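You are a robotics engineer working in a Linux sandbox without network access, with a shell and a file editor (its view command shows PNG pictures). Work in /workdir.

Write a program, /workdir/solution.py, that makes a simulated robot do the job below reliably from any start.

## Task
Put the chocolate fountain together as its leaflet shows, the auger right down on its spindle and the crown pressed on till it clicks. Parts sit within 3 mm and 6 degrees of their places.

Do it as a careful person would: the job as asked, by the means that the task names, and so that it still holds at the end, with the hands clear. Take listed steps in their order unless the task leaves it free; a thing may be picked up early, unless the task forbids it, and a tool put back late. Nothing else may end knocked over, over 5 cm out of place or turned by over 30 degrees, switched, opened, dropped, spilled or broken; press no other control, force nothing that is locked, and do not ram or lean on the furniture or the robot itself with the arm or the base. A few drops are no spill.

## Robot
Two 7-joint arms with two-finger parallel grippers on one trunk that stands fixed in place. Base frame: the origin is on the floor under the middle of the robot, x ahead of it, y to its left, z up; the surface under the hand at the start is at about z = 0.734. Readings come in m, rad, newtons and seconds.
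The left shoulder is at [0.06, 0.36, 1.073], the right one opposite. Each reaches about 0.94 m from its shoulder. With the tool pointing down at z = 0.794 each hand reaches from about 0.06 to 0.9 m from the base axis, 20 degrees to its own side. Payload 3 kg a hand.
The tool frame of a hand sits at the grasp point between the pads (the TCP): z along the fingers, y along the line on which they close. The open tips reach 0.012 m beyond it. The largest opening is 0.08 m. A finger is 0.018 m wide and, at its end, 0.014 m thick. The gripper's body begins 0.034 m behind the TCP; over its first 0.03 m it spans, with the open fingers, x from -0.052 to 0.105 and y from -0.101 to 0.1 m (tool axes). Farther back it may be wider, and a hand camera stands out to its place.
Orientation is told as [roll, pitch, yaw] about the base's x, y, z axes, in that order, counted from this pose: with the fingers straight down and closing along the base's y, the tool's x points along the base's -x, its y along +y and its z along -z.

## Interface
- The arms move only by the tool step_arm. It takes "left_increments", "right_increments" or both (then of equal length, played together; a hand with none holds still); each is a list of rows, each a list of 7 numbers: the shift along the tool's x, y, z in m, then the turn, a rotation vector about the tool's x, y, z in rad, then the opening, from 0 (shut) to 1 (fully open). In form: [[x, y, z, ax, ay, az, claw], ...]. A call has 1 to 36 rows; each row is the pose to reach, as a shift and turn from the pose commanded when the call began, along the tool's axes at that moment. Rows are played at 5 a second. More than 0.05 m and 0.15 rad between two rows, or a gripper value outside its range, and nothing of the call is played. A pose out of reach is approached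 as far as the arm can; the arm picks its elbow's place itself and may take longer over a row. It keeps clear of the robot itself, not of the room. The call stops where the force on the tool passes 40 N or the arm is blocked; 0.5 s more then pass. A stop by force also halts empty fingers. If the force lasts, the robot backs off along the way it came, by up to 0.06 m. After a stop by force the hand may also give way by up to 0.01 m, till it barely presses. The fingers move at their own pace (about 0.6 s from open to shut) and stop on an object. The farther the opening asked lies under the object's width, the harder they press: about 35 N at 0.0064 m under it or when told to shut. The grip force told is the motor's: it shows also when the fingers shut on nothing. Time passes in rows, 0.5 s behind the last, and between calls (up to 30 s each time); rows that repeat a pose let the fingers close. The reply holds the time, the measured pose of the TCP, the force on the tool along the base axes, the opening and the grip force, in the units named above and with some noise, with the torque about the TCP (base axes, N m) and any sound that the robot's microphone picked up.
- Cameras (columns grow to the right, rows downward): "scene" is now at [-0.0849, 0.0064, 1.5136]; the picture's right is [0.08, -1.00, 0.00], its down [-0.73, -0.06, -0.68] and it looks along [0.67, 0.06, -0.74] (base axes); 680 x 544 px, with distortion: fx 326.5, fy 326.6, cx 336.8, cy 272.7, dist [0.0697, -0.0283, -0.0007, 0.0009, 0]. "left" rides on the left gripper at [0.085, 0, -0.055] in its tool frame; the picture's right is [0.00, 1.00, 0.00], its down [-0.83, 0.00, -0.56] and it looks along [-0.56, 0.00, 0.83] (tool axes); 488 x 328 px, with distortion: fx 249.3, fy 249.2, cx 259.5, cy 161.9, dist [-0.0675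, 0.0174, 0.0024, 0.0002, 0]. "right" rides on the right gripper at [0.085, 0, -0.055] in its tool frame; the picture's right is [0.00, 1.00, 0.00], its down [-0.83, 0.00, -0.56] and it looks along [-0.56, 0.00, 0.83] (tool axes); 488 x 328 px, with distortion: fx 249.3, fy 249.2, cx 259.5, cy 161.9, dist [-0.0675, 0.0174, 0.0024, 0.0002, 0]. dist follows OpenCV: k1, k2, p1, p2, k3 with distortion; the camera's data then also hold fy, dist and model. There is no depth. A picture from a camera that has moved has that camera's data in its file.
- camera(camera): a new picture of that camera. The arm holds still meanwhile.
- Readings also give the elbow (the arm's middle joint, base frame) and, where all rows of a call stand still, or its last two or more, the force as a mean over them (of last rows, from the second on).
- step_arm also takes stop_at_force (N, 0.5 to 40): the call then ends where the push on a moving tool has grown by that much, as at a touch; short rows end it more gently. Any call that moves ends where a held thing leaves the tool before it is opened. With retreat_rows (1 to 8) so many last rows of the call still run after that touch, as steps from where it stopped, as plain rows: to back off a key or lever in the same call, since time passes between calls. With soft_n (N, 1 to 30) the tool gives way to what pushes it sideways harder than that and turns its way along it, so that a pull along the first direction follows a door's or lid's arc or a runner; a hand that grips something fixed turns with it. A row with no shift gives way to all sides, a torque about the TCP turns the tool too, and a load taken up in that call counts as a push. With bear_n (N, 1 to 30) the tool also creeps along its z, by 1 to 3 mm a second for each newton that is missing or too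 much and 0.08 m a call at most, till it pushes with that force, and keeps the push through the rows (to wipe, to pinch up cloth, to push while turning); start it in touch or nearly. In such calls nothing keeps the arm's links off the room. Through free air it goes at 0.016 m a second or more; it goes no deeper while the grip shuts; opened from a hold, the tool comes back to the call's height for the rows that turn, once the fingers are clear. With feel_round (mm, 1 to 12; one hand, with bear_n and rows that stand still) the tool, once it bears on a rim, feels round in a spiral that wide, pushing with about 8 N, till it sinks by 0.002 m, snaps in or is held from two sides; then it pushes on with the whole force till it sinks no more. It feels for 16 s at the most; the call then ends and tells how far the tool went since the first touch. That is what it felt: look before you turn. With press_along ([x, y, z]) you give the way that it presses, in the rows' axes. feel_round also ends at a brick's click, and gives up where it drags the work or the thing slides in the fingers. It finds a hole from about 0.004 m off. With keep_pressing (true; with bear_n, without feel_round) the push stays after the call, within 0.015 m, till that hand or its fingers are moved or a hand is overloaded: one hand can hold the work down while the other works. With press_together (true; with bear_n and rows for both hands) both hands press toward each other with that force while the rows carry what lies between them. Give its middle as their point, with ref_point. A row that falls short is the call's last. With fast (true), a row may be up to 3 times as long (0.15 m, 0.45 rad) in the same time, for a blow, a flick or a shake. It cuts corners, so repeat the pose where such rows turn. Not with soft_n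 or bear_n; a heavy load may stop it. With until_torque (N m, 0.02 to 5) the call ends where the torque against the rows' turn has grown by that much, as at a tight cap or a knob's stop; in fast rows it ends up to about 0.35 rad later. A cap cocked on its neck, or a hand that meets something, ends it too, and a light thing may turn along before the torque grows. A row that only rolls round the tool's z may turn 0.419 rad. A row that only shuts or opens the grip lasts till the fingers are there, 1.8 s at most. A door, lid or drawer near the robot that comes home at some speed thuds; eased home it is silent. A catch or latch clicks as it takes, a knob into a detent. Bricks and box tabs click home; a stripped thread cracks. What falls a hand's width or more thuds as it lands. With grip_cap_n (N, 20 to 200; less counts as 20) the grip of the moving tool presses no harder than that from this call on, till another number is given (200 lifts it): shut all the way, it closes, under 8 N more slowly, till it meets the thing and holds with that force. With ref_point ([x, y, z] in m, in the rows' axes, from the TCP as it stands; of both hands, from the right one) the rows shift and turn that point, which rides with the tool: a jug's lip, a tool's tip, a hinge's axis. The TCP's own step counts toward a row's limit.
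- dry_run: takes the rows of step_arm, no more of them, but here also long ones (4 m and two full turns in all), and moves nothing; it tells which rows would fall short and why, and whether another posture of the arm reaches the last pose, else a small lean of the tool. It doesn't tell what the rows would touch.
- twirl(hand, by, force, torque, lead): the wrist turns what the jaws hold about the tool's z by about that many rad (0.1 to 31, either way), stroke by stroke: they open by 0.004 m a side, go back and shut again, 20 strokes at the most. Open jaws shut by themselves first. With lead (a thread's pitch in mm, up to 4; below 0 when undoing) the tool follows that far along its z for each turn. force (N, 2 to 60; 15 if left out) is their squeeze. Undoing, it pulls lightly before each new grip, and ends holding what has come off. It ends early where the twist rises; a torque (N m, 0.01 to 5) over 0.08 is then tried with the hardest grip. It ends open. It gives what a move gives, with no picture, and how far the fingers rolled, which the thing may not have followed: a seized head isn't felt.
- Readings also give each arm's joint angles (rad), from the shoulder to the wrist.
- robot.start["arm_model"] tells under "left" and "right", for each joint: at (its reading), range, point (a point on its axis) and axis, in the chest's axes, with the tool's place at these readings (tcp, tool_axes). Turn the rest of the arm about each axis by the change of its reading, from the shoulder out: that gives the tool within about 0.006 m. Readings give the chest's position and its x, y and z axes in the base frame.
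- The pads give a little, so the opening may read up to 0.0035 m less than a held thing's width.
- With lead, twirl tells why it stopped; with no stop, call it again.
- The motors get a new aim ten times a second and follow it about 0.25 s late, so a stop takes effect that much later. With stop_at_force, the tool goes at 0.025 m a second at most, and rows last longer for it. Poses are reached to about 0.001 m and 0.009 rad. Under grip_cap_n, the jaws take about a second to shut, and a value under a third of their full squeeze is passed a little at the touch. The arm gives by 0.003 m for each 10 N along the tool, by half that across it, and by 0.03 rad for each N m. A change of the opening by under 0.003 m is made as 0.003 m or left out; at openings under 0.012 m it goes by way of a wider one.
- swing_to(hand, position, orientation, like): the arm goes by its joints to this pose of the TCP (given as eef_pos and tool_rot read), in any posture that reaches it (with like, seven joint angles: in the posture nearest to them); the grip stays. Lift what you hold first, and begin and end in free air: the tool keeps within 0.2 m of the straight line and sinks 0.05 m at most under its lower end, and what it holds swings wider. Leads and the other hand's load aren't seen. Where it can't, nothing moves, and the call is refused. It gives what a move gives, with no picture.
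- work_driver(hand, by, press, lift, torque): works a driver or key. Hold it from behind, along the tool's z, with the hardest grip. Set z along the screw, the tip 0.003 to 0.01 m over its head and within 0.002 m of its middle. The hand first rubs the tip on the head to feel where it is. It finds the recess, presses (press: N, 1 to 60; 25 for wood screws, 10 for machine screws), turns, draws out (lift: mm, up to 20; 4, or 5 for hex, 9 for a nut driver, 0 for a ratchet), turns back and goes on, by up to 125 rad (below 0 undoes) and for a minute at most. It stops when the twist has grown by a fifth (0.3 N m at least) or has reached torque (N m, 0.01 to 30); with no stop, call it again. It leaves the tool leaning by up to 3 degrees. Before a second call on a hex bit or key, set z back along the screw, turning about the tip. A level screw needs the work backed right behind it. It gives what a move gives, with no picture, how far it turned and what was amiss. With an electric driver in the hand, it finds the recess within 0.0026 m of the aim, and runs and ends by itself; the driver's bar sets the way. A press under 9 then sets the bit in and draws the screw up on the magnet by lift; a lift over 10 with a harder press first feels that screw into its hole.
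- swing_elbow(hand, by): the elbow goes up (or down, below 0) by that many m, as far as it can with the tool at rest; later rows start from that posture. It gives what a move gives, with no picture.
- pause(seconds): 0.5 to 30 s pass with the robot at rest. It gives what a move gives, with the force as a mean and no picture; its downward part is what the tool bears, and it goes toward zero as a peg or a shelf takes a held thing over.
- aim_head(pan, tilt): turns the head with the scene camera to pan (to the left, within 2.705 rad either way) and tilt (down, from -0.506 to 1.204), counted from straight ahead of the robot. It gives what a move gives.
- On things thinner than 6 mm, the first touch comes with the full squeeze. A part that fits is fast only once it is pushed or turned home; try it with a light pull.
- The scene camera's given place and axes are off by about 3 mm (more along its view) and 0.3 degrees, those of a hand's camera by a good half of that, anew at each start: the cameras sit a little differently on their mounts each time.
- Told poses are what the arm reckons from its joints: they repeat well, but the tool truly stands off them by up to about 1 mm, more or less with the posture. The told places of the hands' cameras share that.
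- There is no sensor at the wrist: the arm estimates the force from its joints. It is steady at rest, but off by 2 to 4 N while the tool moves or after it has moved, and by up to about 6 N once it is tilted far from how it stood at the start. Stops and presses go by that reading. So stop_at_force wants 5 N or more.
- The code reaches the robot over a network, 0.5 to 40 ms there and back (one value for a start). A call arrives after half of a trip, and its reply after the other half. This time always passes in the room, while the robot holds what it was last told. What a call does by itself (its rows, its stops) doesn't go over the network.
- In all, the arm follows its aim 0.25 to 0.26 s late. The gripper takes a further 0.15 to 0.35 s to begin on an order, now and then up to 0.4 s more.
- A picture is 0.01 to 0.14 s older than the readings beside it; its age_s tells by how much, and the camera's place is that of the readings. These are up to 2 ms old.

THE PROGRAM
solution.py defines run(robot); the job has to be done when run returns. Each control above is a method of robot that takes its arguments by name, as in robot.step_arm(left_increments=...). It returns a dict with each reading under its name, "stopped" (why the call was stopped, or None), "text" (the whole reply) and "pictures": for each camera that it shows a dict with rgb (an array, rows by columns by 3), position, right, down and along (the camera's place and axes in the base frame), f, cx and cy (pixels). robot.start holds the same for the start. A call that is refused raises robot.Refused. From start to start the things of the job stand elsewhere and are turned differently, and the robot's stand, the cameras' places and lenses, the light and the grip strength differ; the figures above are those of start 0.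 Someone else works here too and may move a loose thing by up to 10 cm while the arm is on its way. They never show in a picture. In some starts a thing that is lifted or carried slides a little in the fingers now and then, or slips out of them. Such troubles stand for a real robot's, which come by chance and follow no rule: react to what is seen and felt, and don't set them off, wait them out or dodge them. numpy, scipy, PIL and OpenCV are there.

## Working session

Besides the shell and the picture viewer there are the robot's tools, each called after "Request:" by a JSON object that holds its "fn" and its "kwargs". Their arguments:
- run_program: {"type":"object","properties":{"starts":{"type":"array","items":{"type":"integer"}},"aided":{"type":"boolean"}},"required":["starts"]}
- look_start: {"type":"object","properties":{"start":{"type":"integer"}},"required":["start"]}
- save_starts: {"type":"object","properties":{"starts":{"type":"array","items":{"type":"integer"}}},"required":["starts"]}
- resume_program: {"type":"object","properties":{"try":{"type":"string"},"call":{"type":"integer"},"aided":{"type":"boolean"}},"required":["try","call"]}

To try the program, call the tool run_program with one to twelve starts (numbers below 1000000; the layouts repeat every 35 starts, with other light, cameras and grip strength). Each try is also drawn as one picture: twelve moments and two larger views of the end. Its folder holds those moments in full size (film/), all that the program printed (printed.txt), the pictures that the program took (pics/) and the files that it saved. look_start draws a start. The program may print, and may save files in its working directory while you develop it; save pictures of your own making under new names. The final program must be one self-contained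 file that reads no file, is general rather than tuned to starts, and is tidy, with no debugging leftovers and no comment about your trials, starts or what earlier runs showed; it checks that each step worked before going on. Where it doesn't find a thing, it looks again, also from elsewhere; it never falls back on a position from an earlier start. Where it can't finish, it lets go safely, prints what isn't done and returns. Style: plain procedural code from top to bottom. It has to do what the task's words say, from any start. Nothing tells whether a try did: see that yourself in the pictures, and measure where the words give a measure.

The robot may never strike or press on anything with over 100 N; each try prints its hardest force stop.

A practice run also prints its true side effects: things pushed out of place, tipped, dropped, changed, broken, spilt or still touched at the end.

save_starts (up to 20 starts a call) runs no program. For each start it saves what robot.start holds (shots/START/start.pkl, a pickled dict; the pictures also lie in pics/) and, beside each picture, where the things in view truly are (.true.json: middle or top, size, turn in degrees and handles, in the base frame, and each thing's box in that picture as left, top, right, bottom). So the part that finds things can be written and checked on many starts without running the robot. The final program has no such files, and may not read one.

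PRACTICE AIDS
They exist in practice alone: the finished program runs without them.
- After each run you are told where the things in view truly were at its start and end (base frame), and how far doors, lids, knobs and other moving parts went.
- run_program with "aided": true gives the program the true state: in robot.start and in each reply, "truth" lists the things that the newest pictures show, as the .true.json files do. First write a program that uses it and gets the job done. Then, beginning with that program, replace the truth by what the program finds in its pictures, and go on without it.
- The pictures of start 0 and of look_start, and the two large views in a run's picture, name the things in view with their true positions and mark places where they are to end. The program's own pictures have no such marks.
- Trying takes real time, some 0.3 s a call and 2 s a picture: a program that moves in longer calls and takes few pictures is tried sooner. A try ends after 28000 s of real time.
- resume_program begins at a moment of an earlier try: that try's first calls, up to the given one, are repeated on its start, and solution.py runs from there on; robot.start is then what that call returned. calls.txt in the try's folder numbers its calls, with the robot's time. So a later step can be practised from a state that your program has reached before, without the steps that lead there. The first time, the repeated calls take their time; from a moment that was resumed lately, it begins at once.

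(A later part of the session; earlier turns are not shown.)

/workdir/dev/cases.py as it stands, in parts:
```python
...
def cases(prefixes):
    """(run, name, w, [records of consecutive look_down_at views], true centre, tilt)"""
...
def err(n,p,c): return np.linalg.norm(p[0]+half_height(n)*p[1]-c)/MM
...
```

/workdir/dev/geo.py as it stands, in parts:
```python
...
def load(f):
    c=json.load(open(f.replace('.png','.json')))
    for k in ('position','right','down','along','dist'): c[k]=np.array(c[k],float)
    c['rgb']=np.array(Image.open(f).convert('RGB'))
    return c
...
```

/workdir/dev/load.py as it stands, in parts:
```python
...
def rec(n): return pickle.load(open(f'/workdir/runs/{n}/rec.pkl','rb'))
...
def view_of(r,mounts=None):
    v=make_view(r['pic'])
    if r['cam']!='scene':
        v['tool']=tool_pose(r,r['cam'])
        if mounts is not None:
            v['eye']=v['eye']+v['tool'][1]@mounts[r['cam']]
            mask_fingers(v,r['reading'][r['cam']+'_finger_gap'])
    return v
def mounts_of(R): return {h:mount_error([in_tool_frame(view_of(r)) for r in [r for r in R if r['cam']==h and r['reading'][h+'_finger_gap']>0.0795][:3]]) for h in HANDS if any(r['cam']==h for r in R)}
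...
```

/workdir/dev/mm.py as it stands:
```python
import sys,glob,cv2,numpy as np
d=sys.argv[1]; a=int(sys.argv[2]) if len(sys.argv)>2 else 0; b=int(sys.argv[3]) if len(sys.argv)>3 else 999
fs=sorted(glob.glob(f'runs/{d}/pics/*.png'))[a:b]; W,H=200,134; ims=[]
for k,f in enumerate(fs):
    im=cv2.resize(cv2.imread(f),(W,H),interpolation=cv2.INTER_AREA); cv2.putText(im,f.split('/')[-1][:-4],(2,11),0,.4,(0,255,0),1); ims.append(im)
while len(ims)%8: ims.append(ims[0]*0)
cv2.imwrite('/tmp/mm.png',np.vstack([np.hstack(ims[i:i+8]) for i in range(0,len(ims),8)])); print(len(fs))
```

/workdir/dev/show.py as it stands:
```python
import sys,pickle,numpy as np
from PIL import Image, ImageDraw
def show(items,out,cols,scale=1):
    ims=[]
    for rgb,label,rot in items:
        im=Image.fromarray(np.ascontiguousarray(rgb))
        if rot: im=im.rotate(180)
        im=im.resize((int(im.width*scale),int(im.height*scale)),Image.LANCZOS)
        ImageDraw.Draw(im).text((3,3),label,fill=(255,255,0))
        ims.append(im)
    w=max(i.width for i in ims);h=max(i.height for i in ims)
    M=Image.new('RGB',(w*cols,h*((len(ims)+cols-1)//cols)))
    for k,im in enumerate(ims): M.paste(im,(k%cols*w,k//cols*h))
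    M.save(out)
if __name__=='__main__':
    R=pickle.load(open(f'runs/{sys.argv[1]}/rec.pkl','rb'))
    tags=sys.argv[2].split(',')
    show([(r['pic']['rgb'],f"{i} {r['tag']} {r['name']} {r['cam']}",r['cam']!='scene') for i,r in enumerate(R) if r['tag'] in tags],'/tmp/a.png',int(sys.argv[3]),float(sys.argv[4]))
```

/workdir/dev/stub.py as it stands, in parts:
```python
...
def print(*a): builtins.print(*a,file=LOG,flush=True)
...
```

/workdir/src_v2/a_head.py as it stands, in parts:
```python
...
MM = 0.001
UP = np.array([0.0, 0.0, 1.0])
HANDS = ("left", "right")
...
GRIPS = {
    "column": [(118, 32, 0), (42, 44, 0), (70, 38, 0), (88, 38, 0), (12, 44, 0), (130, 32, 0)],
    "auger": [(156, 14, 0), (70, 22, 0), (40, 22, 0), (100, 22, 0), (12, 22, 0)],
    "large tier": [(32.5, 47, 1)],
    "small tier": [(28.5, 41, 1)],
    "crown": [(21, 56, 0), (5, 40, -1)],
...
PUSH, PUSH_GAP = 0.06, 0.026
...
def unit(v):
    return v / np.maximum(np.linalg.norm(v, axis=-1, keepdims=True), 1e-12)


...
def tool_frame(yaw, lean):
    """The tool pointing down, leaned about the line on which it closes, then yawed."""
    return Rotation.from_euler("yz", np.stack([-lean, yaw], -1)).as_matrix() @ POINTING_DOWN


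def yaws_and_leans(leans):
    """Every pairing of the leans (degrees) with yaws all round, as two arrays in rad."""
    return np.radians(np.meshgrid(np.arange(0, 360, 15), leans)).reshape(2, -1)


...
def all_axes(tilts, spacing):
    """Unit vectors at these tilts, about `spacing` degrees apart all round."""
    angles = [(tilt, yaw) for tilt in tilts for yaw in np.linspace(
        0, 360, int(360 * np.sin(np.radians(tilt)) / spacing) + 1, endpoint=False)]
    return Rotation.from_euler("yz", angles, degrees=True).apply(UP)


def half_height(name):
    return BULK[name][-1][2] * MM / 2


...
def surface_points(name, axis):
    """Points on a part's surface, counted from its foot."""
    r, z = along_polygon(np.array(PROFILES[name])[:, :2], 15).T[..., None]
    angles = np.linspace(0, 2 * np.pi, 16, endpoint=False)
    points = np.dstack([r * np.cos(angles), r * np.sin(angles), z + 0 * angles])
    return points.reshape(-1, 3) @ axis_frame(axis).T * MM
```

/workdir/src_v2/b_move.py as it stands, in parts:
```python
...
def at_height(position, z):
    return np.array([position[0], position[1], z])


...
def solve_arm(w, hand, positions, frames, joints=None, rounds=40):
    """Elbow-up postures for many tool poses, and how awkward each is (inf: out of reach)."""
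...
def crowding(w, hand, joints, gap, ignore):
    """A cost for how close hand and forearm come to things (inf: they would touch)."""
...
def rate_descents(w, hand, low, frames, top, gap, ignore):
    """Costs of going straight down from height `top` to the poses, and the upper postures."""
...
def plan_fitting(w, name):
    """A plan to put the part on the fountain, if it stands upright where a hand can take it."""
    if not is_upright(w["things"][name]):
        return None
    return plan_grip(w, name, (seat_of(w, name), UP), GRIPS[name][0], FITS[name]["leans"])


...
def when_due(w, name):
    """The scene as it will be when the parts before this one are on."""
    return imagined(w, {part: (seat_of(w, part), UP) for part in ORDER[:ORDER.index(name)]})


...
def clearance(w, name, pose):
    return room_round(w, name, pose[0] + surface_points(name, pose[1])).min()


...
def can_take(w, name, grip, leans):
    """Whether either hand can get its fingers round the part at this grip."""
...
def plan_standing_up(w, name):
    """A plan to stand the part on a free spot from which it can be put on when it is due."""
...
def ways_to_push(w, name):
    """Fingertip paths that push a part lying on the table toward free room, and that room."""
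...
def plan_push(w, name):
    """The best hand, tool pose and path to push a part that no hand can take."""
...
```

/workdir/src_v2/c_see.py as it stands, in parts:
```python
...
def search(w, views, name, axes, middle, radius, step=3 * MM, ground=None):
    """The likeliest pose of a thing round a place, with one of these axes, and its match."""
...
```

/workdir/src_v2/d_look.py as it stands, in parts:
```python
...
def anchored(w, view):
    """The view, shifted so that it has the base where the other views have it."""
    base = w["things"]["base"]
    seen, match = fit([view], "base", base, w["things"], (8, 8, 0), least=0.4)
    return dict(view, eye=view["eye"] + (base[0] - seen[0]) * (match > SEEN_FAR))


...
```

Request:
{"fn": "run_program", "kwargs": {"starts": [78,77,70,79,81,75], "aided": true}}

```text
start 78: the program ran to its end; ended at 408 s after 262 calls; force stops 0; side effects: none; picture: runs/021_start78/film.png
truly, at the start (base frame, m): fountain base middle [0.651, -0.008, 0.772], turned -132.0 degrees; fountain column middle [0.387, 0.053, 0.793], turned -56.0 degrees; fountain auger middle [0.432, -0.039, 0.816], turned -150.0 degrees; large fountain tier middle [0.767, 0.187, 0.742], turned 56.0 degrees; small fountain tier middle [0.516, -0.173, 0.741], turned 3.0 degrees; fountain crown middle [0.382, -0.125, 0.734], turned 163.0 degrees; fountain leaflet middle [0.798, -0.176, 0.856], turned -135.0 degrees; auger stand middle [0.432, -0.039, 0.746], turned -150.0 degrees
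truly, at the end (base frame, m): fountain base middle [0.651, -0.008, 0.772], turned -132.0 degrees; fountain column middle [0.652, -0.008, 0.859], turned -71.0 degrees; fountain auger middle [0.651, -0.008, 0.874], turned -135.0 degrees; large fountain tier middle [0.652, -0.008, 0.842], turned 30.0 degrees; small fountain tier middle [0.652, -0.008, 0.888], turned 12.0 degrees; fountain crown middle [0.652, -0.008, 0.928], turned 170.0 degrees
The fountain is put together.

start 77: the program ran to its end; ended at 223 s after 143 calls; force stops 0; side effects: none; picture: runs/021_start77/film.png
truly, at the start (base frame, m): fountain base middle [0.732, 0.112, 0.784], turned -130.0 degrees; fountain column middle [0.582, 0.196, 0.805], turned -114.0 degrees; fountain auger middle [0.527, 0.006, 0.828], turned -158.0 degrees; large fountain tier middle [0.872, 0.325, 0.754], turned 36.0 degrees; small fountain tier middle [0.689, -0.065, 0.752], turned 63.0 degrees; fountain crown middle [0.642, -0.194, 0.746], turned -97.0 degrees; auger stand middle [0.527, 0.006, 0.757], turned -158.0 degrees
truly, at the end (base frame, m): fountain base middle [0.732, 0.112, 0.784], turned -130.0 degrees; fountain column middle [0.732, 0.111, 0.871], turned -113.0 degrees; fountain auger middle [0.732, 0.112, 0.886], turned -145.0 degrees; large fountain tier middle [0.732, 0.111, 0.853], turned -19.0 degrees; small fountain tier middle [0.732, 0.112, 0.9], turned 92.0 degrees; fountain crown middle [0.732, 0.111, 0.94], turned -62.0 degrees
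The fountain is put together.

start 70: the program ran to its end; ended at 214 s after 138 calls; force stops 0; side effects: none; picture: runs/021_start70/film.png
truly, at the start (base frame, m): fountain base middle [0.591, 0.141, 0.773], turned -128.0 degrees; fountain column middle [0.736, 0.342, 0.794], turned 137.0 degrees; fountain auger middle [0.459, 0.063, 0.817], turned -132.0 degrees; large fountain tier middle [0.802, 0.232, 0.743], turned 70.0 degrees; small fountain tier middle [0.554, -0.062, 0.741], turned -9.0 degrees; fountain crown middle [0.419, -0.037, 0.735], turned -10.0 degrees; fountain leaflet middle [0.824, -0.095, 0.857], turned -121.0 degrees; auger stand middle [0.459, 0.063, 0.747], turned -132.0 degrees
truly, at the end (base frame, m): fountain base middle [0.591, 0.141, 0.773], turned -128.0 degrees; fountain column middle [0.591, 0.141, 0.86], turned 122.0 degrees; fountain auger middle [0.591, 0.141, 0.875], turned -118.0 degrees; large fountain tier middle [0.591, 0.141, 0.842], turned -1.0 degrees; small fountain tier middle [0.591, 0.141, 0.889], turned 40.0 degrees; fountain crown middle [0.591, 0.141, 0.929], turned 20.0 degrees
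The fountain is put together.

start 79: the program ran to its end; ended at 326 s after 163 calls; force stops 0; side effects: none; picture: runs/021_start79/film.png
truly, at the start (base frame, m): fountain base middle [0.738, 0.092, 0.77], turned 99.0 degrees; fountain column middle [0.567, 0.291, 0.791], turned 177.0 degrees; fountain auger middle [0.57, -0.001, 0.814], turned -56.0 degrees; large fountain tier middle [0.725, 0.332, 0.74], turned -154.0 degrees; small fountain tier middle [0.794, -0.101, 0.738], turned -67.0 degrees; fountain crown middle [0.684, -0.13, 0.732], turned -109.0 degrees; auger stand middle [0.57, -0.001, 0.744], turned -56.0 degrees
truly, at the end (base frame, m): fountain base middle [0.738, 0.092, 0.77], turned 99.0 degrees; fountain column middle [0.738, 0.091, 0.857], turned 162.0 degrees; fountain auger middle [0.738, 0.092, 0.872], turned -64.0 degrees; large fountain tier middle [0.738, 0.09, 0.839], turned -155.0 degrees; small fountain tier middle [0.738, 0.091, 0.886], turned -52.0 degrees; fountain crown middle [0.67, 0.162, 0.744], turned -27.0 degrees
Not done: these parts are not on the fountain: crown

start 81: the program ran to its end; ended at 276 s after 174 calls; force stops 0; side effects: none; picture: runs/021_start81/film.png
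truly, at the start (base frame, m): fountain base middle [0.509, 0.097, 0.77], turned -104.0 degrees; fountain column middle [0.673, 0.138, 0.791], turned -154.0 degrees; fountain auger middle [0.486, -0.044, 0.814], turned -99.0 degrees; large fountain tier middle [0.657, 0.394, 0.74], turned -85.0 degrees; small fountain tier middle [0.641, -0.105, 0.738], turned -87.0 degrees; fountain crown middle [0.455, -0.127, 0.732], turned 180.0 degrees; fountain leaflet middle [0.922, 0.082, 0.853], turned -112.0 degrees; auger stand middle [0.486, -0.044, 0.743], turned -99.0 degrees
truly, at the end (base frame, m): fountain base middle [0.509, 0.097, 0.77], turned -104.0 degrees; fountain column middle [0.508, 0.097, 0.857], turned -168.0 degrees; fountain auger middle [0.509, 0.097, 0.872], turned -32.0 degrees; large fountain tier middle [0.508, 0.097, 0.839], turned -100.0 degrees; small fountain tier middle [0.508, 0.097, 0.886], turned -55.0 degrees; fountain crown middle [0.508, 0.097, 0.926], turned -165.0 degrees
The fountain is put together.

start 75: the program ran to its end; ended at 270 s after 182 calls; force stops 0; side effects: none; picture: runs/021_start75/film.png
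truly, at the start (base frame, m): fountain base middle [0.705, 0.084, 0.771], turned 63.0 degrees; fountain column middle [0.588, 0.203, 0.792], turned -147.0 degrees; fountain auger middle [0.479, 0.126, 0.815], turned -131.0 degrees; large fountain tier middle [0.911, 0.332, 0.741], turned -19.0 degrees; small fountain tier middle [0.622, -0.075, 0.739], turned 67.0 degrees; fountain crown middle [0.496, -0.037, 0.733], turned -178.0 degrees; auger stand middle [0.479, 0.126, 0.744], turned -131.0 degrees
truly, at the end (base frame, m): fountain base middle [0.705, 0.084, 0.771], turned 63.0 degrees; fountain column middle [0.705, 0.085, 0.858], turned -147.0 degrees; fountain auger middle [0.705, 0.084, 0.873], turned -132.0 degrees; large fountain tier middle [0.705, 0.085, 0.84], turned 39.0 degrees; small fountain tier middle [0.705, 0.085, 0.887], turned 90.0 degrees; fountain crown middle [0.705, 0.085, 0.927], turned -163.0 degrees
The fountain is put together.
```

```bash
cd /workdir && python3 dev/an.py 021 40
```

```text
021_start70
  fit reach_for auger (7, 7, 5) m 0.56 d [-0.8 0.9 2.8] err [-3.1 -0.9 3.5] tt 0
  fit reach_for auger (2, 2, 2) m 0.56 d [-0. 0. 0.] err [-3.1 -0.9 3.5] tt 0
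  fit reach_for auger (3, 3, 3) m 0.49 d [ 0.2 0.4 -2.6] err [-2.9 -0.4 0.9] tt 0
021_start75
  fit reach_for auger (7, 7, 5) m 0.57 d [-0.1 2.8 2.2] err [0.6 2.6 2. ] tt 0
  fit reach_for auger (2, 2, 2) m 0.57 d [ 0. 0. -0.] err [0.6 2.6 2. ] tt 0
  fit look_at_held auger (1.5, 1, 0) m 0.54 d [-0.2 0.3 0. ] tilt 0.8 err [1.1 3.9 1.7] tt 0
  !slide_on auger False h 207.0 F [-0.9, 0.3, 1.3] gap 0.0137
  fit look_at_held auger (1.5, 1, 0) m 0.55 d [ 0. -0.1 -0. ] tilt 0.7 err [0.6 3.4 1.4] tt 0
  !slide_on auger False h 206.9 F [-0.8, 0.0, 3.1] gap 0.0137
  fit look_at_held auger (1.5, 1, 0) m 0.56 d [-0.3 -0.7 -0. ] tilt 0.5 err [0.3 2.6 1.1] tt 0
  fit see_tower column (4, 4, 0) m 0.28 d [ 0.3 -0.2 0. ] err [ 0.8 1.2 -1.1] tt 0
  STOP put_on carry row 9 (left hand): the held thing left the tool; [-1.2, -0.2, 0.2] [0.8, -0.5, 0.5]
  !carry small tier False h 119.9 F [-1.2, -0.2, 0.2] gap 0.0
  ! find small tier m 0.41 err [-1.1 0.2 -0.5] tt 0 r 143 z 18
  ! find small tier m 0.44 err [-1.4 1.2 -0.5] tt 0 r 143 z 18
  !locate small tier True
021_start78
  fit reach_for auger (7, 7, 5) m 0.55 d [2.2 1.2 2.5] err [2.8 1.4 3.5] tt 0
  fit reach_for auger (2, 2, 2) m 0.55 d [-0. -0. 0.] err [2.8 1.4 3.5] tt 0
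  !slide_on auger False h 207.0 F [0.9, 0.2, 1.3] gap 0.0138
  fit look_at_held auger (1.5, 1, 0) m 0.56 d [-0. 0. 0.] tilt 0.5 err [3. 1.6 1.5] tt 0
  !slide_on auger False h 207.0 F [0.9, 1.0, 0.9] gap 0.0138
  STOP put_on carry row 8 (left hand): the held thing left the tool; [-0.2, -0.4, 0.4] [0.5, -0.9, -0.7]
  !carry small tier False h 110.5 F [-0.2, -0.4, 0.4] gap 0.0
  ! find small tier m 0.59 err [-0.1 -0.6 -0.8] tt 0 r 167 z 18
  ! find small tier m 0.55 err [-0. -0.5 -0.8] tt 0 r 167 z 18
  !locate small tier True
  fit reach_for small tier (7, 7, 5) m 0.03 d [-4.9 -2.5 -0.1] err [ 54.1 -47.1 -0.9] tt 0
  ! find small tier m 0.59 err [-0.3 -0.9 -0.8] tt 0 r 183 z 18
  ! find small tier m 0.57 err [-0.4 -0.6 -0.8] tt 0 r 183 z 18
  !locate small tier True
  STOP put_on carry row 8 (left hand): the held thing left the tool; [0.1, -0.4, 0.6] [0.7, -1.0, -1.1]
  !carry crown False h 52.1 F [0.1, -0.4, 0.6] gap 0.0306
  ! find crown m 0.44 err [-1.5 -0.7 0.4] tt 0 r 232 z 11
  ! find crown m 0.48 err [-1.2 -0.1 0.4] tt 0 r 232 z 11
  !locate crown True
  STOP put_on carry row 6 (left hand): the held thing left the tool; [0.9, 0.0, -0.7] [0.0, -0.4, -1.0]
  !carry crown False h 55.3 F [0.9, 0.0, -0.7] gap 0.0294
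  ! find crown m 0.47 err [-1. -0.1 0.1] tt 0 r 205 z 11
  ! find crown m 0.45 err [-0.2 -0.2 0.1] tt 0 r 205 z 11
  !locate crown True
021_start79
  STOP put_on carry row 14 (left hand): the held thing left the tool; thud [1.1, 0.7, 1.5] [1.7, -0.7, -0.5]
  !carry crown False h 200.3 F [1.1, 0.7, 1.5] gap 0.0434
  ! find crown m 0.23 tilt 91.1 err [ 27.5 -112.2 103.7] tt 69 r 98 z 22
  ! find crown m 0.16 tilt 91.3 err [ 26.5 -110.2 103.5] tt 69 r 98 z 22
  fit locate crown (3, 3, 0) m 0.09 d [1.7 1.8 0. ] tilt 91.3 err [ 28.2 -108.4 103.5] tt 69
  ! find crown m 0.29 tilt 69.0 err [-0.6 -0.3 0.5] tt 69 r 98 z 22
  ! find crown m 0.28 tilt 69.0 err [-0.7 -0.5 0.5] tt 69 r 98 z 22
  fit locate crown (3, 3, 0) m 0.28 d [-0.1 -0.1 0. ] tilt 69.0 err [-0.8 -0.6 0.5] tt 69
  !locate crown True
  PLAN assemble crown NONE t 254.3
  PLAN set_aside crown NONE t 254.3
  !set_aside crown False
  !push_free crown False
  !clear_the_way crown False
  ! find crown m 0.29 tilt 69.0 err [-0.5 -0.2 0.5] tt 69 r 98 z 22
  ! find crown m 0.30 tilt 69.0 err [-0.5 -0.2 0.5] tt 69 r 98 z 22
  !locate crown True
  PLAN assemble crown NONE t 284.5
  PLAN set_aside crown NONE t 284.5
  !set_aside crown False
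  !push_free crown False
  !clear_the_way crown False
  ! find crown m 0.32 tilt 69.0 err [-0.7 -0.4 0.5] tt 69 r 98 z 22
  ! find crown m 0.30 tilt 69.0 err [-0.6 -0.3 0.5] tt 69 r 98 z 22
  fit locate crown (3, 3, 0) m 0.26 d [0.2 0.4 0. ] tilt 69.0 err [-0.4 0.1 0.5] tt 69
  !locate crown True
  PLAN assemble crown NONE t 314.4
  PLAN set_aside crown NONE t 314.4
  !set_aside crown False
  !push_free crown False
  !clear_the_way crown False
  !assemble crown False
021_start81
  fit reach_for auger (7, 7, 5) m 0.58 d [ 3.9 -3.4 4.2] err [ 2.4 -2.8 4.4] tt 0
  fit reach_for auger (2, 2, 2) m 0.58 d [ 0.1 -0.1 0.2] err [ 2.5 -2.9 4.6] tt 0
  STOP put_on carry row 5 (right hand): the held thing left the tool; [0.6, 0.5, 0.4] [1.3, 2.4, 3.0]
  !carry small tier False h 24.3 F [1.3, 2.4, 3.0] gap 0.0147
  ! find small tier m 0.56 err [-1.3 0.3 -0.4] tt 0 r 265 z 17
  ! find small tier m 0.57 err [-1.3 0.2 -0.4] tt 0 r 265 z 17
  !locate small tier True
```

```bash
cd /workdir && python3 dev/mm.py 021_start79 26 50
```

```text
16
```

View /tmp/mm.png

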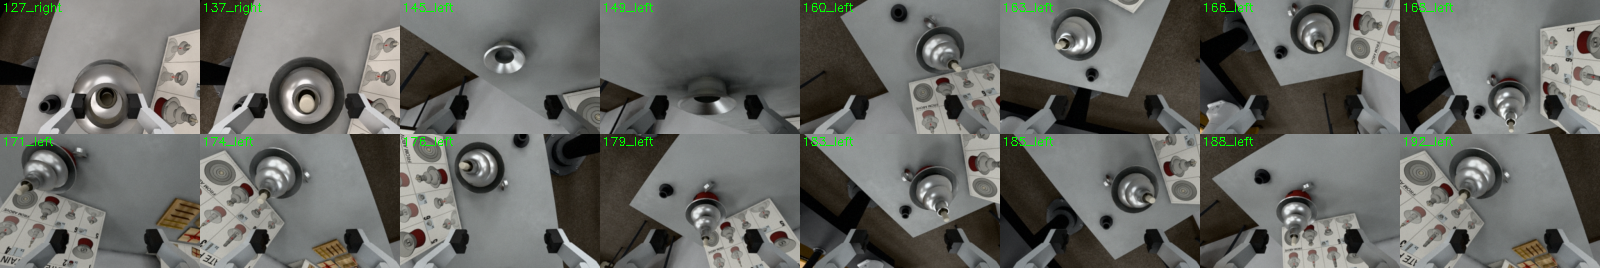

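```bash
cd /workdir && cat dev/load.py dev/q5.py dev/mkworlds.py; grep -h "^  !carry\|^  carry" runs/0{0,1,2}*/log.txt 2>/dev/null | awk '{print $1,$2}' | sort | uniq -c
```

```text
import sys,pickle,json,glob,time
sys.path.insert(0,'/workdir/dev')
from show import show
ZOOM=2
for f in sorted(glob.glob('/workdir/src/*.py')): exec(compile(open(f).read(),f,'exec'))
def start(s): return pickle.load(open(f'/workdir/shots/{s}/start.pkl','rb'))
def rec(n): return pickle.load(open(f'/workdir/runs/{n}/rec.pkl','rb'))
np.set_printoptions(precision=2,suppress=True,linewidth=170)
import os
def view_of(r,mounts=None):
    v=make_view(r['pic'])
    if r['cam']!='scene':
        v['tool']=tool_pose(r,r['cam'])
        if mounts is not None:
            v['eye']=v['eye']+v['tool'][1]@mounts[r['cam']]
            mask_fingers(v,r['reading'][r['cam']+'_finger_gap'])
    return v
def mounts_of(R): return {h:mount_error([in_tool_frame(view_of(r)) for r in [r for r in R if r['cam']==h and r['reading'][h+'_finger_gap']>0.0795][:3]]) for h in HANDS if any(r['cam']==h for r in R)}
def truth(r,n):
    t=r['T'][n]; return (np.array(t['centre'])-UP*t['size'][2]/2,UP)
def draw(v,things,z=1,edges=False,crop=None):
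    im=np.clip(v['rgb'],0,255) if not edges else (np.clip(np.linalg.norm(v['edges'],axis=2),0,1)*255)[...,None].repeat(3,2)
    im=(im*np.where(v['free'][...,None]>0,1,[.8,.8,1])).astype(np.uint8)
    Q=[];A=[]
    for n,pose in things:
        P,T,W=outline(n,pose,v['eye']); Q+=list(project(v,pose[0]+P)); A+=list((sample(v,layer_for(n),pose[0]+P)*expected_edges(v,pose[0]+P,T,np.ones(len(P)))).sum(1))
    Q=np.array(Q).reshape(-1,2); o=np.zeros(2); size=(int(im.shape[1]*z),int(im.shape[0]*z))
    if crop:
        z=crop/(np.ptp(Q,axis=0).max()*1.1+10); o=(Q.max(0)+Q.min(0))/2-crop/2/z; size=(crop,crop)
    im=cv2.warpAffine(im,np.array([[z,0,-o[0]*z],[0,z,-o[1]*z]]),size,flags=cv2.INTER_CUBIC)
    for q,a in zip(Q,A):
        if np.abs(q).max()<1e4: cv2.circle(im,tuple(((q-o)*z*16).astype(int)),14,(0,255,0) if a>.4 else (255,0,0),-1,cv2.LINE_AA,4)
    return im
from load import *
import copy
W2=pickle.load(open('dev/worlds2.pkl','rb'))
def lying(s,n,rng):
    w=when_due(dict(W2[s],**{'failed postures':[]}),n); home=w['things'][n][0]
    while 1:
        a=rng.uniform(0,6.28); ax=np.array([np.cos(a),np.sin(a),0]); m=home*.8+w['things']['base'][0]*.2+rng.normal(size=3)*.05
        f=at_height(m-ax*half_height(n),w['table']+(.022 if n=='column' else .012))
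        if clearance(w,n,(f,ax))<0: continue
        d=np.cross(ax,UP)*rng.choice([-1,1])*.003
        for k in range(int(rng.exponential(20))):
            if clearance(w,n,(f+d,ax))>0: f=f+d
        if np.linalg.norm((w['table spots']-f-ax*half_height(n))[:,:2],axis=1).min()<.06: break
    w['things'][n]=(f,ax); return w
if __name__=='__main__':
  n=sys.argv[1]; rng=np.random.default_rng(int(sys.argv[2])); t0=time.time()
  for s in sorted(W2):
    w=lying(s,n,rng); r=''
    for k in range(3):
        r+='S' if plan_standing_up(w,n) else 'L' if plan_laying_free(w,n) else '-'
        if r[-1]!='-': break
        p=plan_push(w,n)
        if not p: break
        r=r[:-1]+'p'; w['things'][n]=(w['things'][n][0]+PUSH*unit(p['ends'][1]-p['ends'][0]),w['things'][n][1])
    print(f'{s}:{r}',end=' ',flush=True)
  print(n,round(time.time()-t0))
from tplan import *
W={}
for s in range(35):
    w=world(s); known=w['leaflet'] is not None
    L=find_leaflet(w,make_view(w['reading']['pictures']['scene']))
    if not known: w['leaflet']=L
    f,b=w['leaflet']; f=at_height(f,w['table']); w['leaflet']=(f,b); B=w['things']['base'][0]; A=np.array([b,np.cross(UP,b)])
    print(s,int(known),'leaf',(A@(f-B)/MM).round(),' '.join(f"{n[:2]}{(A@(p[0]-B)/MM).round().astype(int)}" for n,p in w['things'].items() if n not in('base','auger')))
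    w['reading']={k:v for k,v in w['reading'].items() if k!='pictures'}; W[s]=w
pickle.dump(W,open('dev/worlds.pkl','wb'))
     12 !carry auger
      5 !carry column
     12 !carry crown
      5 !carry large
     12 !carry small
     83 carry auger
     83 carry column
     41 carry crown
     50 carry large
     41 carry small
```

```bash
cd /workdir && cat dev/cases.py; grep -l worlds2 dev/*.py; cat dev/q7.py | head -40
```

```text
from load import *
SP=int(os.environ.get("SP",5))
def cases(prefixes):
    """(run, name, w, [records of consecutive look_down_at views], true centre, tilt)"""
    for d in sorted(sum((glob.glob(f'runs/{p}*') for p in prefixes),[])):
        R=rec(d[5:])
        if 'base' not in R[-1]['T']: continue
        M=None; k=4; last=None
        while k<len(R):
            if R[k]['tag']!='look_down_at': k+=1; continue
            j=k
            while j<len(R) and R[j]['tag']=='look_down_at': j+=1
            n=R[k]['name']; G=R[k:min(j,k+2)]; k0=k; k=j
            if len(G)<2 or not any(n in r['fresh'] for r in G): continue
            T={**R[-1]['T'],**G[-1]['T']}; t=T[n]
            if 'leaflet' not in T: continue
            key=(n,tuple(np.round(t['centre'],2)))
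            if key==last or t['centre'][2]<.6: continue
            last=key; M=M or mounts_of(R)
            w=dict(things={o:truth(G[-1],o) for o in ('base','stand')+ORDER if o in T and o!=n},table=T['base']['foot_top_z'][0])
            w['done']=[o for o in ORDER[:ORDER.index(n)] if on_tower(w,w['things'][o][0])]
            a=np.radians(T['leaflet']['yaw']+90); b=np.array([np.cos(a),np.sin(a),0]); w['leaflet']=(np.array(T['leaflet']['centre'])-b*0.0965,b)
            w['table spots']=find_table_spots(dict(w,things={o:truth(R[3],o) for o in ('base','stand')+ORDER if o in R[3]['T']}),[view_of(r,M) for r in R[:4]])
            yield f'{d[5:]}:{k0}',n,w,[view_of(r,M) for r in G],np.array(t['centre']),t['tilt']
def err(n,p,c): return np.linalg.norm(p[0]+half_height(n)*p[1]-c)/MM
if __name__=='__main__':
    for tag,n,w,V,c,tilt in cases(sys.argv[1:]):
        if tilt<5 or os.environ.get("N",n)!=n: continue
        o=f"{tag} {n} tt{tilt} z{(c[2]-w['table'])/MM:.0f}"
        for anc in (1,):
            W=[stress_cream(w,anchored(w,v)) for v in V] if anc else V; t0=time.time()
            p,m=search(w,W,n,all_axes(FALLEN_TILTS[n],SP),c,.3); t1=time.time()
            q,k=search(w,W,n,all_axes(range(0,181,15),15),c,.3,4*MM,fountain_heights(w))
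            o+=f" | table {m:.2f} e{err(n,p,c):.0f} ({t1-t0:.0f}s) fount {k:.2f} e{err(n,q,c):.0f} ({time.time()-t1:.0f}s)"
        print(o,flush=True)
dev/q5.py
dev/w3.py
from q5 import *
from q6 import top
I=[]
for n,seed,bad in (('column',1,(23,25,26)),('column',2,(16,23,26)),('auger',1,(20,26))):
  rng=np.random.default_rng(seed)
  for s in sorted(W2):
    w=lying(s,n,rng)
    if s in bad:
        im=top(w,n)
        for p in w['table spots']: cv2.circle(im,(int(200-p[1]*330),int(330-(p[0]-.2)*330)),0,(150,200,150))
        I.append((im,f'{s}',0)); print(s,n,[int(can_take(w,n,g,ACROSS_LEANS)) for g in GRIPS[n]])
show(I,'/tmp/a.png',4)
```

View /workdir/runs/021_start79/film.png

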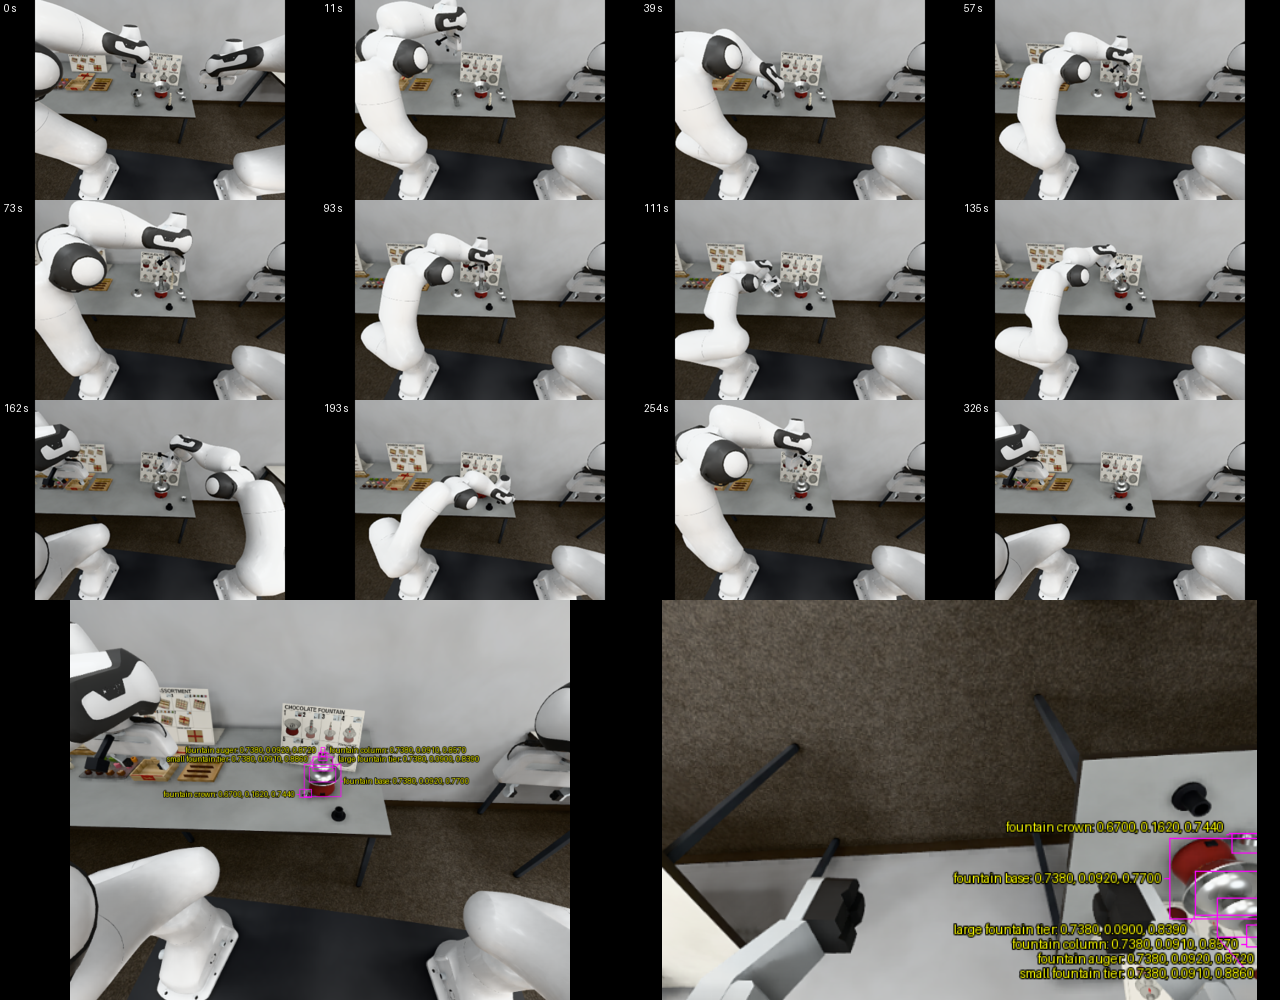

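```bash
cd /workdir && cat > dev/x1.py <<'EOF'
from cases import *
W2=pickle.load(open('dev/worlds2.pkl','rb'))
tag,n,w,V,c,tilt=list(cases(['021_start79']))[0]
R=rec('021_start79'); M=mounts_of(R); V=[anchored(w,view_of(r,M)) for r in R[-3:]]
p,m=search(w,V,n,all_axes((69,),6),c,.03); print(p,m,err(n,p,c))
w={**W2[9],**w,'failed postures':[]}; w['things'][n]=p
pickle.dump(w,open('/tmp/w79.pkl','wb'))
print(w['things']['base'], [can_take(w,n,g,range(-160,161,10)) for g in GRIPS[n]])
frames = tool_frame(*yaws_and_leans((0, 20, -20, 35, -35)))
for s,e,room in ways_to_push(w,n):
    print(s,e,room,np.linalg.norm((s-w['things']['base'][0])[:2]))
    for h in HANDS:
        E=np.ones((len(frames),1)); j,c=solve_arm(w,h,E*s,frames); c0=c+crowding(w,h,j,0,[]); c1=rate_descents(w,h,E*s,frames,w['table']+.35,0,[])[1]; j,c=solve_arm(w,h,E*e,frames); c2=c+crowding(w,h,j,0,[n])
        print('  ',h,[np.isfinite(x).sum() for x in (c0,c1,c2,c0+c2,c1+c2)])
EOF
python3 dev/x1.py
```

```text
(array([0.66, 0.16, 0.74]), array([0.93, 0.07, 0.36])) 0.3279191297291793 0.5220382940168605
(array([0.74, 0.09, 0.72]), array([0., 0., 1.])) [False, False]
[0.63 0.13 0.74] [0.69 0.18 0.74] 0.025031111051223676 0.11192017244045989
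   left [np.int64(3), np.int64(3), np.int64(0), np.int64(0), np.int64(0)]
   right [np.int64(3), np.int64(3), np.int64(0), np.int64(0), np.int64(0)]
[0.66 0.11 0.74] [0.67 0.18 0.74] 0.05560590380506243 0.07970532428739482
   left [np.int64(0), np.int64(0), np.int64(4), np.int64(0), np.int64(0)]
   right [np.int64(0), np.int64(0), np.int64(1), np.int64(0), np.int64(0)]
[0.7  0.11 0.74] [0.66 0.18 0.74] 0.07097194922167929 0.04641394428060852
   left [np.int64(0), np.int64(0), np.int64(9), np.int64(0), np.int64(0)]
   right [np.int64(0), np.int64(0), np.int64(4), np.int64(0), np.int64(0)]
[0.72 0.15 0.74] [0.65 0.17 0.74] 0.0686415359249418 0.058001544837580854
   left [np.int64(0), np.int64(0), np.int64(13), np.int64(0), np.int64(0)]
   right [np.int64(0), np.int64(0), np.int64(6), np.int64(0), np.int64(0)]
[0.71 0.18 0.74] [0.65 0.15 0.74] 0.04898925629808027 0.08974149931449106
   left [np.int64(0), np.int64(0), np.int64(3), np.int64(0), np.int64(0)]
   right [np.int64(0), np.int64(0), np.int64(2), np.int64(0), np.int64(0)]
[0.7  0.21 0.74] [0.66 0.15 0.74] 0.0159357907157169 0.1246774655138825
   left [np.int64(13), np.int64(10), np.int64(0), np.int64(0), np.int64(0)]
   right [np.int64(0), np.int64(0), np.int64(0), np.int64(0), np.int64(0)]
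```

```bash
cd /workdir && cat > dev/x2.py <<'EOF'
from load import *
W2=pickle.load(open('dev/worlds2.pkl','rb'))
def fallen(s,n,tilt,rng):
    w=when_due(dict(W2[s],**{'failed postures':[]}),n); home=w['things'][n][0]; B=w['things']['base'][0]
    a0=np.arctan2(*(home-B)[1::-1])
    while 1:
        a=a0+rng.normal()*.9; r=.07+rng.exponential(.05); m=B+r*np.array([np.cos(a),np.sin(a),0])
        ax=Rotation.from_euler('yz',[tilt,rng.uniform(0,360)],degrees=True).apply(UP)
        f=at_height(m-ax*half_height(n),w['table']-surface_points(n,ax)[:,2].min())
        if clearance(w,n,(f,ax))>-.004 and np.linalg.norm((w['table spots']-m)[:,:2],axis=1).min()<.05: break
    w['things'][n]=(f,ax); b=w['leaflet'][1]; return w,r,np.degrees(np.arctan2(np.cross(-b,m-B)[2],-b@(m-B)))
if __name__=='__main__':
  n=sys.argv[1]
  for tilt in map(int,sys.argv[2:]):
    rng=np.random.default_rng(tilt); t0=time.time(); O=[]
    for s in sorted(W2):
        w,rad,ang=fallen(s,n,tilt,rng); r=''
        for k in range(4):
            r+='F' if plan_fitting(w,n) else 'S' if plan_standing_up(w,n) else '-'
            if r[-1]!='-': break
            p=plan_push(w,n)
            if not p: break
            d=p.get('gap',0)>0
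            r=r[:-1]+'pd'[int(d)]; w['things'][n]=(w['things'][n][0]+PUSH*unit(p['ends'][1]-p['ends'][0])*(-1 if d else 1),w['things'][n][1])
        O.append((round(rad/MM),round(ang),r))
    print(n,tilt,'ok',sum(o[2][-1] in 'FS' for o in O),'of',len(O),' '.join(f'{r}' if r[-1] in 'FS' else f'[{a}@{b}{r}]' for a,b,r in sorted(O)),round(time.time()-t0),flush=True)
EOF
export OMP_NUM_THREADS=1 OPENBLAS_NUM_THREADS=1; (timeout 560 python3 dev/x2.py crown 0 69 180 > /tmp/a.txt &) ; timeout 560 python3 dev/x2.py "small tier" 0 128 > /tmp/b.txt;  timeout 200 python3 dev/x2.py "large tier" 0 137 >> /tmp/b.txt; cat /tmp/a.txt /tmp/b.txt
```

```text
crown 0 ok 18 of 22 S S S [96@-177-] [96@56-] S S S S S S [121@83-] [122@152-] F F S F S F F F F 62
small tier 0 ok 22 of 22 F F F F F F F F F F F F F F S F F F F F F F 11
small tier 128 ok 2 of 22 [93@86-] [100@56-] [105@71-] [106@180-] [108@130p-] [110@91-] [111@75-] [117@133p-] [118@151p-] [119@90p-] [123@56ppp-] [123@106p-] [126@134-] [129@63-] [136@133p-] [143@96p-] S [151@96pp-] [160@127p-] S [177@121-] [211@109pppp] 72
large tier 0 ok 19 of 22 [120@-161-] F F F S F [132@-147-] F F F F F F F F F F F F [189@-100-] F F 10
large tier 137 ok 0 of 22 [120@-125pp-] [125@-99p-] [127@-120-] [130@-62pppp] [134@-42ppp-] [134@153-] [138@-152-] [140@-153-] [149@-36pppp] [152@-76p-] [156@131-] [159@-90pp-] [160@-96p-] [163@-140-] [166@-33pppp] [167@-108-] [182@-51pppp] [186@-88p-] [192@-92pppp] [196@-54pppp] [249@-74pppp] [315@-72ppp-] 104
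```

```bash
cd /workdir && sleep 120; cat /tmp/a.txt; for d in runs/*/; do if [ -f $d/log.txt ] && ! grep -q "_DROP\|def _drop\|DROPS\|TIP" $d/solution.py; then grep -H -A1 "left the tool" $d/log.txt | grep -v "left the tool" | grep -v '^--' | sed 's/runs\///; s/\/log.txt- */ /' | cut -c1-60; fi; done | awk '{printf "%s; ", $0}' ; echo; cat dev/cfg.py dev/drop.py dev/tip.py
```

```text
crown 0 ok 18 of 22 S S S [96@-177-] [96@56-] S S S S S S [121@83-] [122@152-] F F S F S F F F F 62
crown 69 ok 12 of 22 S [86@100-] [89@61-] [100@30-] [100@114-] [103@105-] [108@88p-] S pS [119@56-] [119@115p-] pS [133@105p-] [134@-154-] S pS S S S S S S 145
crown 180 ok 17 of 22 [84@27-] [89@80-] [89@136-] [92@55-] S S S S S S S S S S S S S S [164@166-] S S S 71
011_start0/ !carry crown False h 39.7 F [-0.4, 0.1, 0.7] gap; 011_start4/ pic 7 left look_at_held; 012_start12/ !line_up column False h 95.8 F [-2.6, 1.1, 1.5]; 012_start16/ !carry crown False h 126.1 F [-2.1, 1.8, 0.0] g; 012_start2/ !carry large tier False h 67.0 F [0.7, 1.0, -3.3; 012_start2/ !carry crown False h 62.6 F [1.7, 1.0, -1.5] gap; 012_start3/ !put_on column False; 014_start60/ !put_on column False; 014_start62/ !carry column False h 121.7 F [1.2, 0.4, -0.6] ; 014_start64/ !carry small tier False h 87.6 F [-0.5, 1.6, -3; 014_start64/ !carry crown False h 127.9 F [0.5, 0.0, -2.3] g; 014_start64/ !carry crown False h 64.2 F [-0.5, 0.8, -2.9] g; 014_start64/ !carry crown False h 54.5 F [1.1, -1.1, -2.4] g; 014_start67/ !carry small tier False h 37.3 F [-1.3, 0.5, -3; 014_start67/ !carry small tier False h 30.1 F [-1.4, 1.8, -0; 014_start67/ !carry crown False h 157.6 F [-1.3, 2.8, -3.6] ; 015_start26/ !put_on column False; 015_start26/ !carry column False h 104.6 F [0.3, 0.3, 1.0] g; 015_start28/ !put_on auger False;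 015_start28/ !put_on auger False; 016_start19/ !put_on auger False; 016_start19/ !put_on auger False; 016_start19/ !put_on auger False; 016_start28/ !DROP column; 016_start28/ !put_on column False; 017_start29/ STOP put_on move_to stopped in row 17 (left han; 017_start3/ !DROP small tier; 017_start30/ !line_up column False h 113.6 F [0.2, -1.3, 0.3; 018_start4/ !put_on auger False; 018_start4/ !carry large tier False h 75.3 F [0.6, 1.6, -0.8; 018_start4/ STOP put_on move_to None thud [-0.6, -1.9, 1.1] ; 019_start33/ !put_on auger False; 019_start6/ !put_on auger False; 019_start6/ !put_on auger False; 019_start6/ !carry small tier False h 76.2 F [0.5, 2.3, -0.9; 021_start75/ !carry small tier False h 119.9 F [-1.2, -0.2, ; 021_start78/ !carry small tier False h 110.5 F [-0.2, -0.4, ; 021_start78/ !carry crown False h 52.1 F [0.1, -0.4, 0.6] ga; 021_start78/ !carry crown False h 55.3 F [0.9, 0.0, -0.7] ga; 021_start79/ !carry crown False h 200.3 F [1.1, 0.7, 1.5] ga; 021_start81/ !carry small tier False h 24.3 F [1.3, 2.4, 3.0; 
SEED=3; PARTS=ORDER; RANGE=(0.15,1.0)
# induced drop of one part somewhere along its first carry
_follow=follow; _D={}
def follow(robot,w,hand,shifts,spins,step=0.03):
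    if not _D:
        g=np.random.default_rng(zlib.crc32(repr(robot.start['left_eef_pos']).encode())+SEED); _D.update(part=PARTS[g.integers(len(PARTS))],f=g.uniform(*RANGE),n=0)
    if _tb.extract_stack()[-2].name=='carry' and _T.get('part')==_D['part'] and not _D['n']:
        _D['n']=1; way=np.vstack([np.zeros(6),np.hstack([shifts,spins])]); L=np.r_[0,np.cumsum(np.linalg.norm(np.diff(way[:,:3],axis=0),axis=1)+1e-7)]
        at=np.arange(0.02,L[-1]*_D['f']+.02,0.02); rows=np.column_stack([np.interp(at,L,c) for c in way.T]); F=tool_pose(w,hand)[1]
        o=np.where(np.arange(len(rows))>=len(rows)-2,(w['held gap']+.006)/.08,0)
        note(w,robot.step_arm(**{hand+'_increments':np.column_stack([rows[:,:3]@F,rows[:,3:]@F,o]).tolist()})); w['held gap']=np.inf
        log(f"!DROP {_D['part']} h {held_height(w,hand):.0f} r {np.linalg.norm((tool_pose(w,hand)[0]-w['things']['base'][0])[:2])/MM:.0f}")
        return False
    return _follow(robot,w,hand,shifts,spins,step)
_assemble=assemble
def assemble(robot,w,name):
    if _D.get('n'): return False
    return _assemble(robot,w,name)
# on the first grip, the part is turned over near the table and dropped; the parts before it are skipped
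_D={}; _put_on=put_on; _survey=survey
def put_on(robot,w,name,plan):
    if name!=_D['part'] or _D.get('n'): return _put_on(robot,w,name,plan)
    _D['n']=1; h=plan['hand']; g=_D['g']; p,F=tool_pose(w,h)
    lift_to(robot,w,h,60 if name in TALL else 85); p,F=tool_pose(w,h); to=unit((w['things']['base'][0]-p)*[1,1,0])
    if name in('auger','crown'): move_to(robot,w,h,p+.05*to); p=p+.05*to
    ang=g.choice([-.5,.5]) if name in TALL else -np.sign(plan['hold'][2] or 1)*1.5
    move_to(robot,w,h,p,turn(-F[:,1]*ang)@F); set_gap(robot,w,h,.08); w['held gap']=np.inf; log('!DROP',name); return False
def survey(robot,w):
    g=np.random.default_rng(zlib.crc32(repr(robot.start['left_eef_pos']).encode())+SEED); _D.update(g=g,part=PARTS[g.integers(len(PARTS))])
    return _survey(robot,w)
_assemble=assemble
def assemble(robot,w,name): return not _D.get('n') and _assemble(robot,w,name)
```

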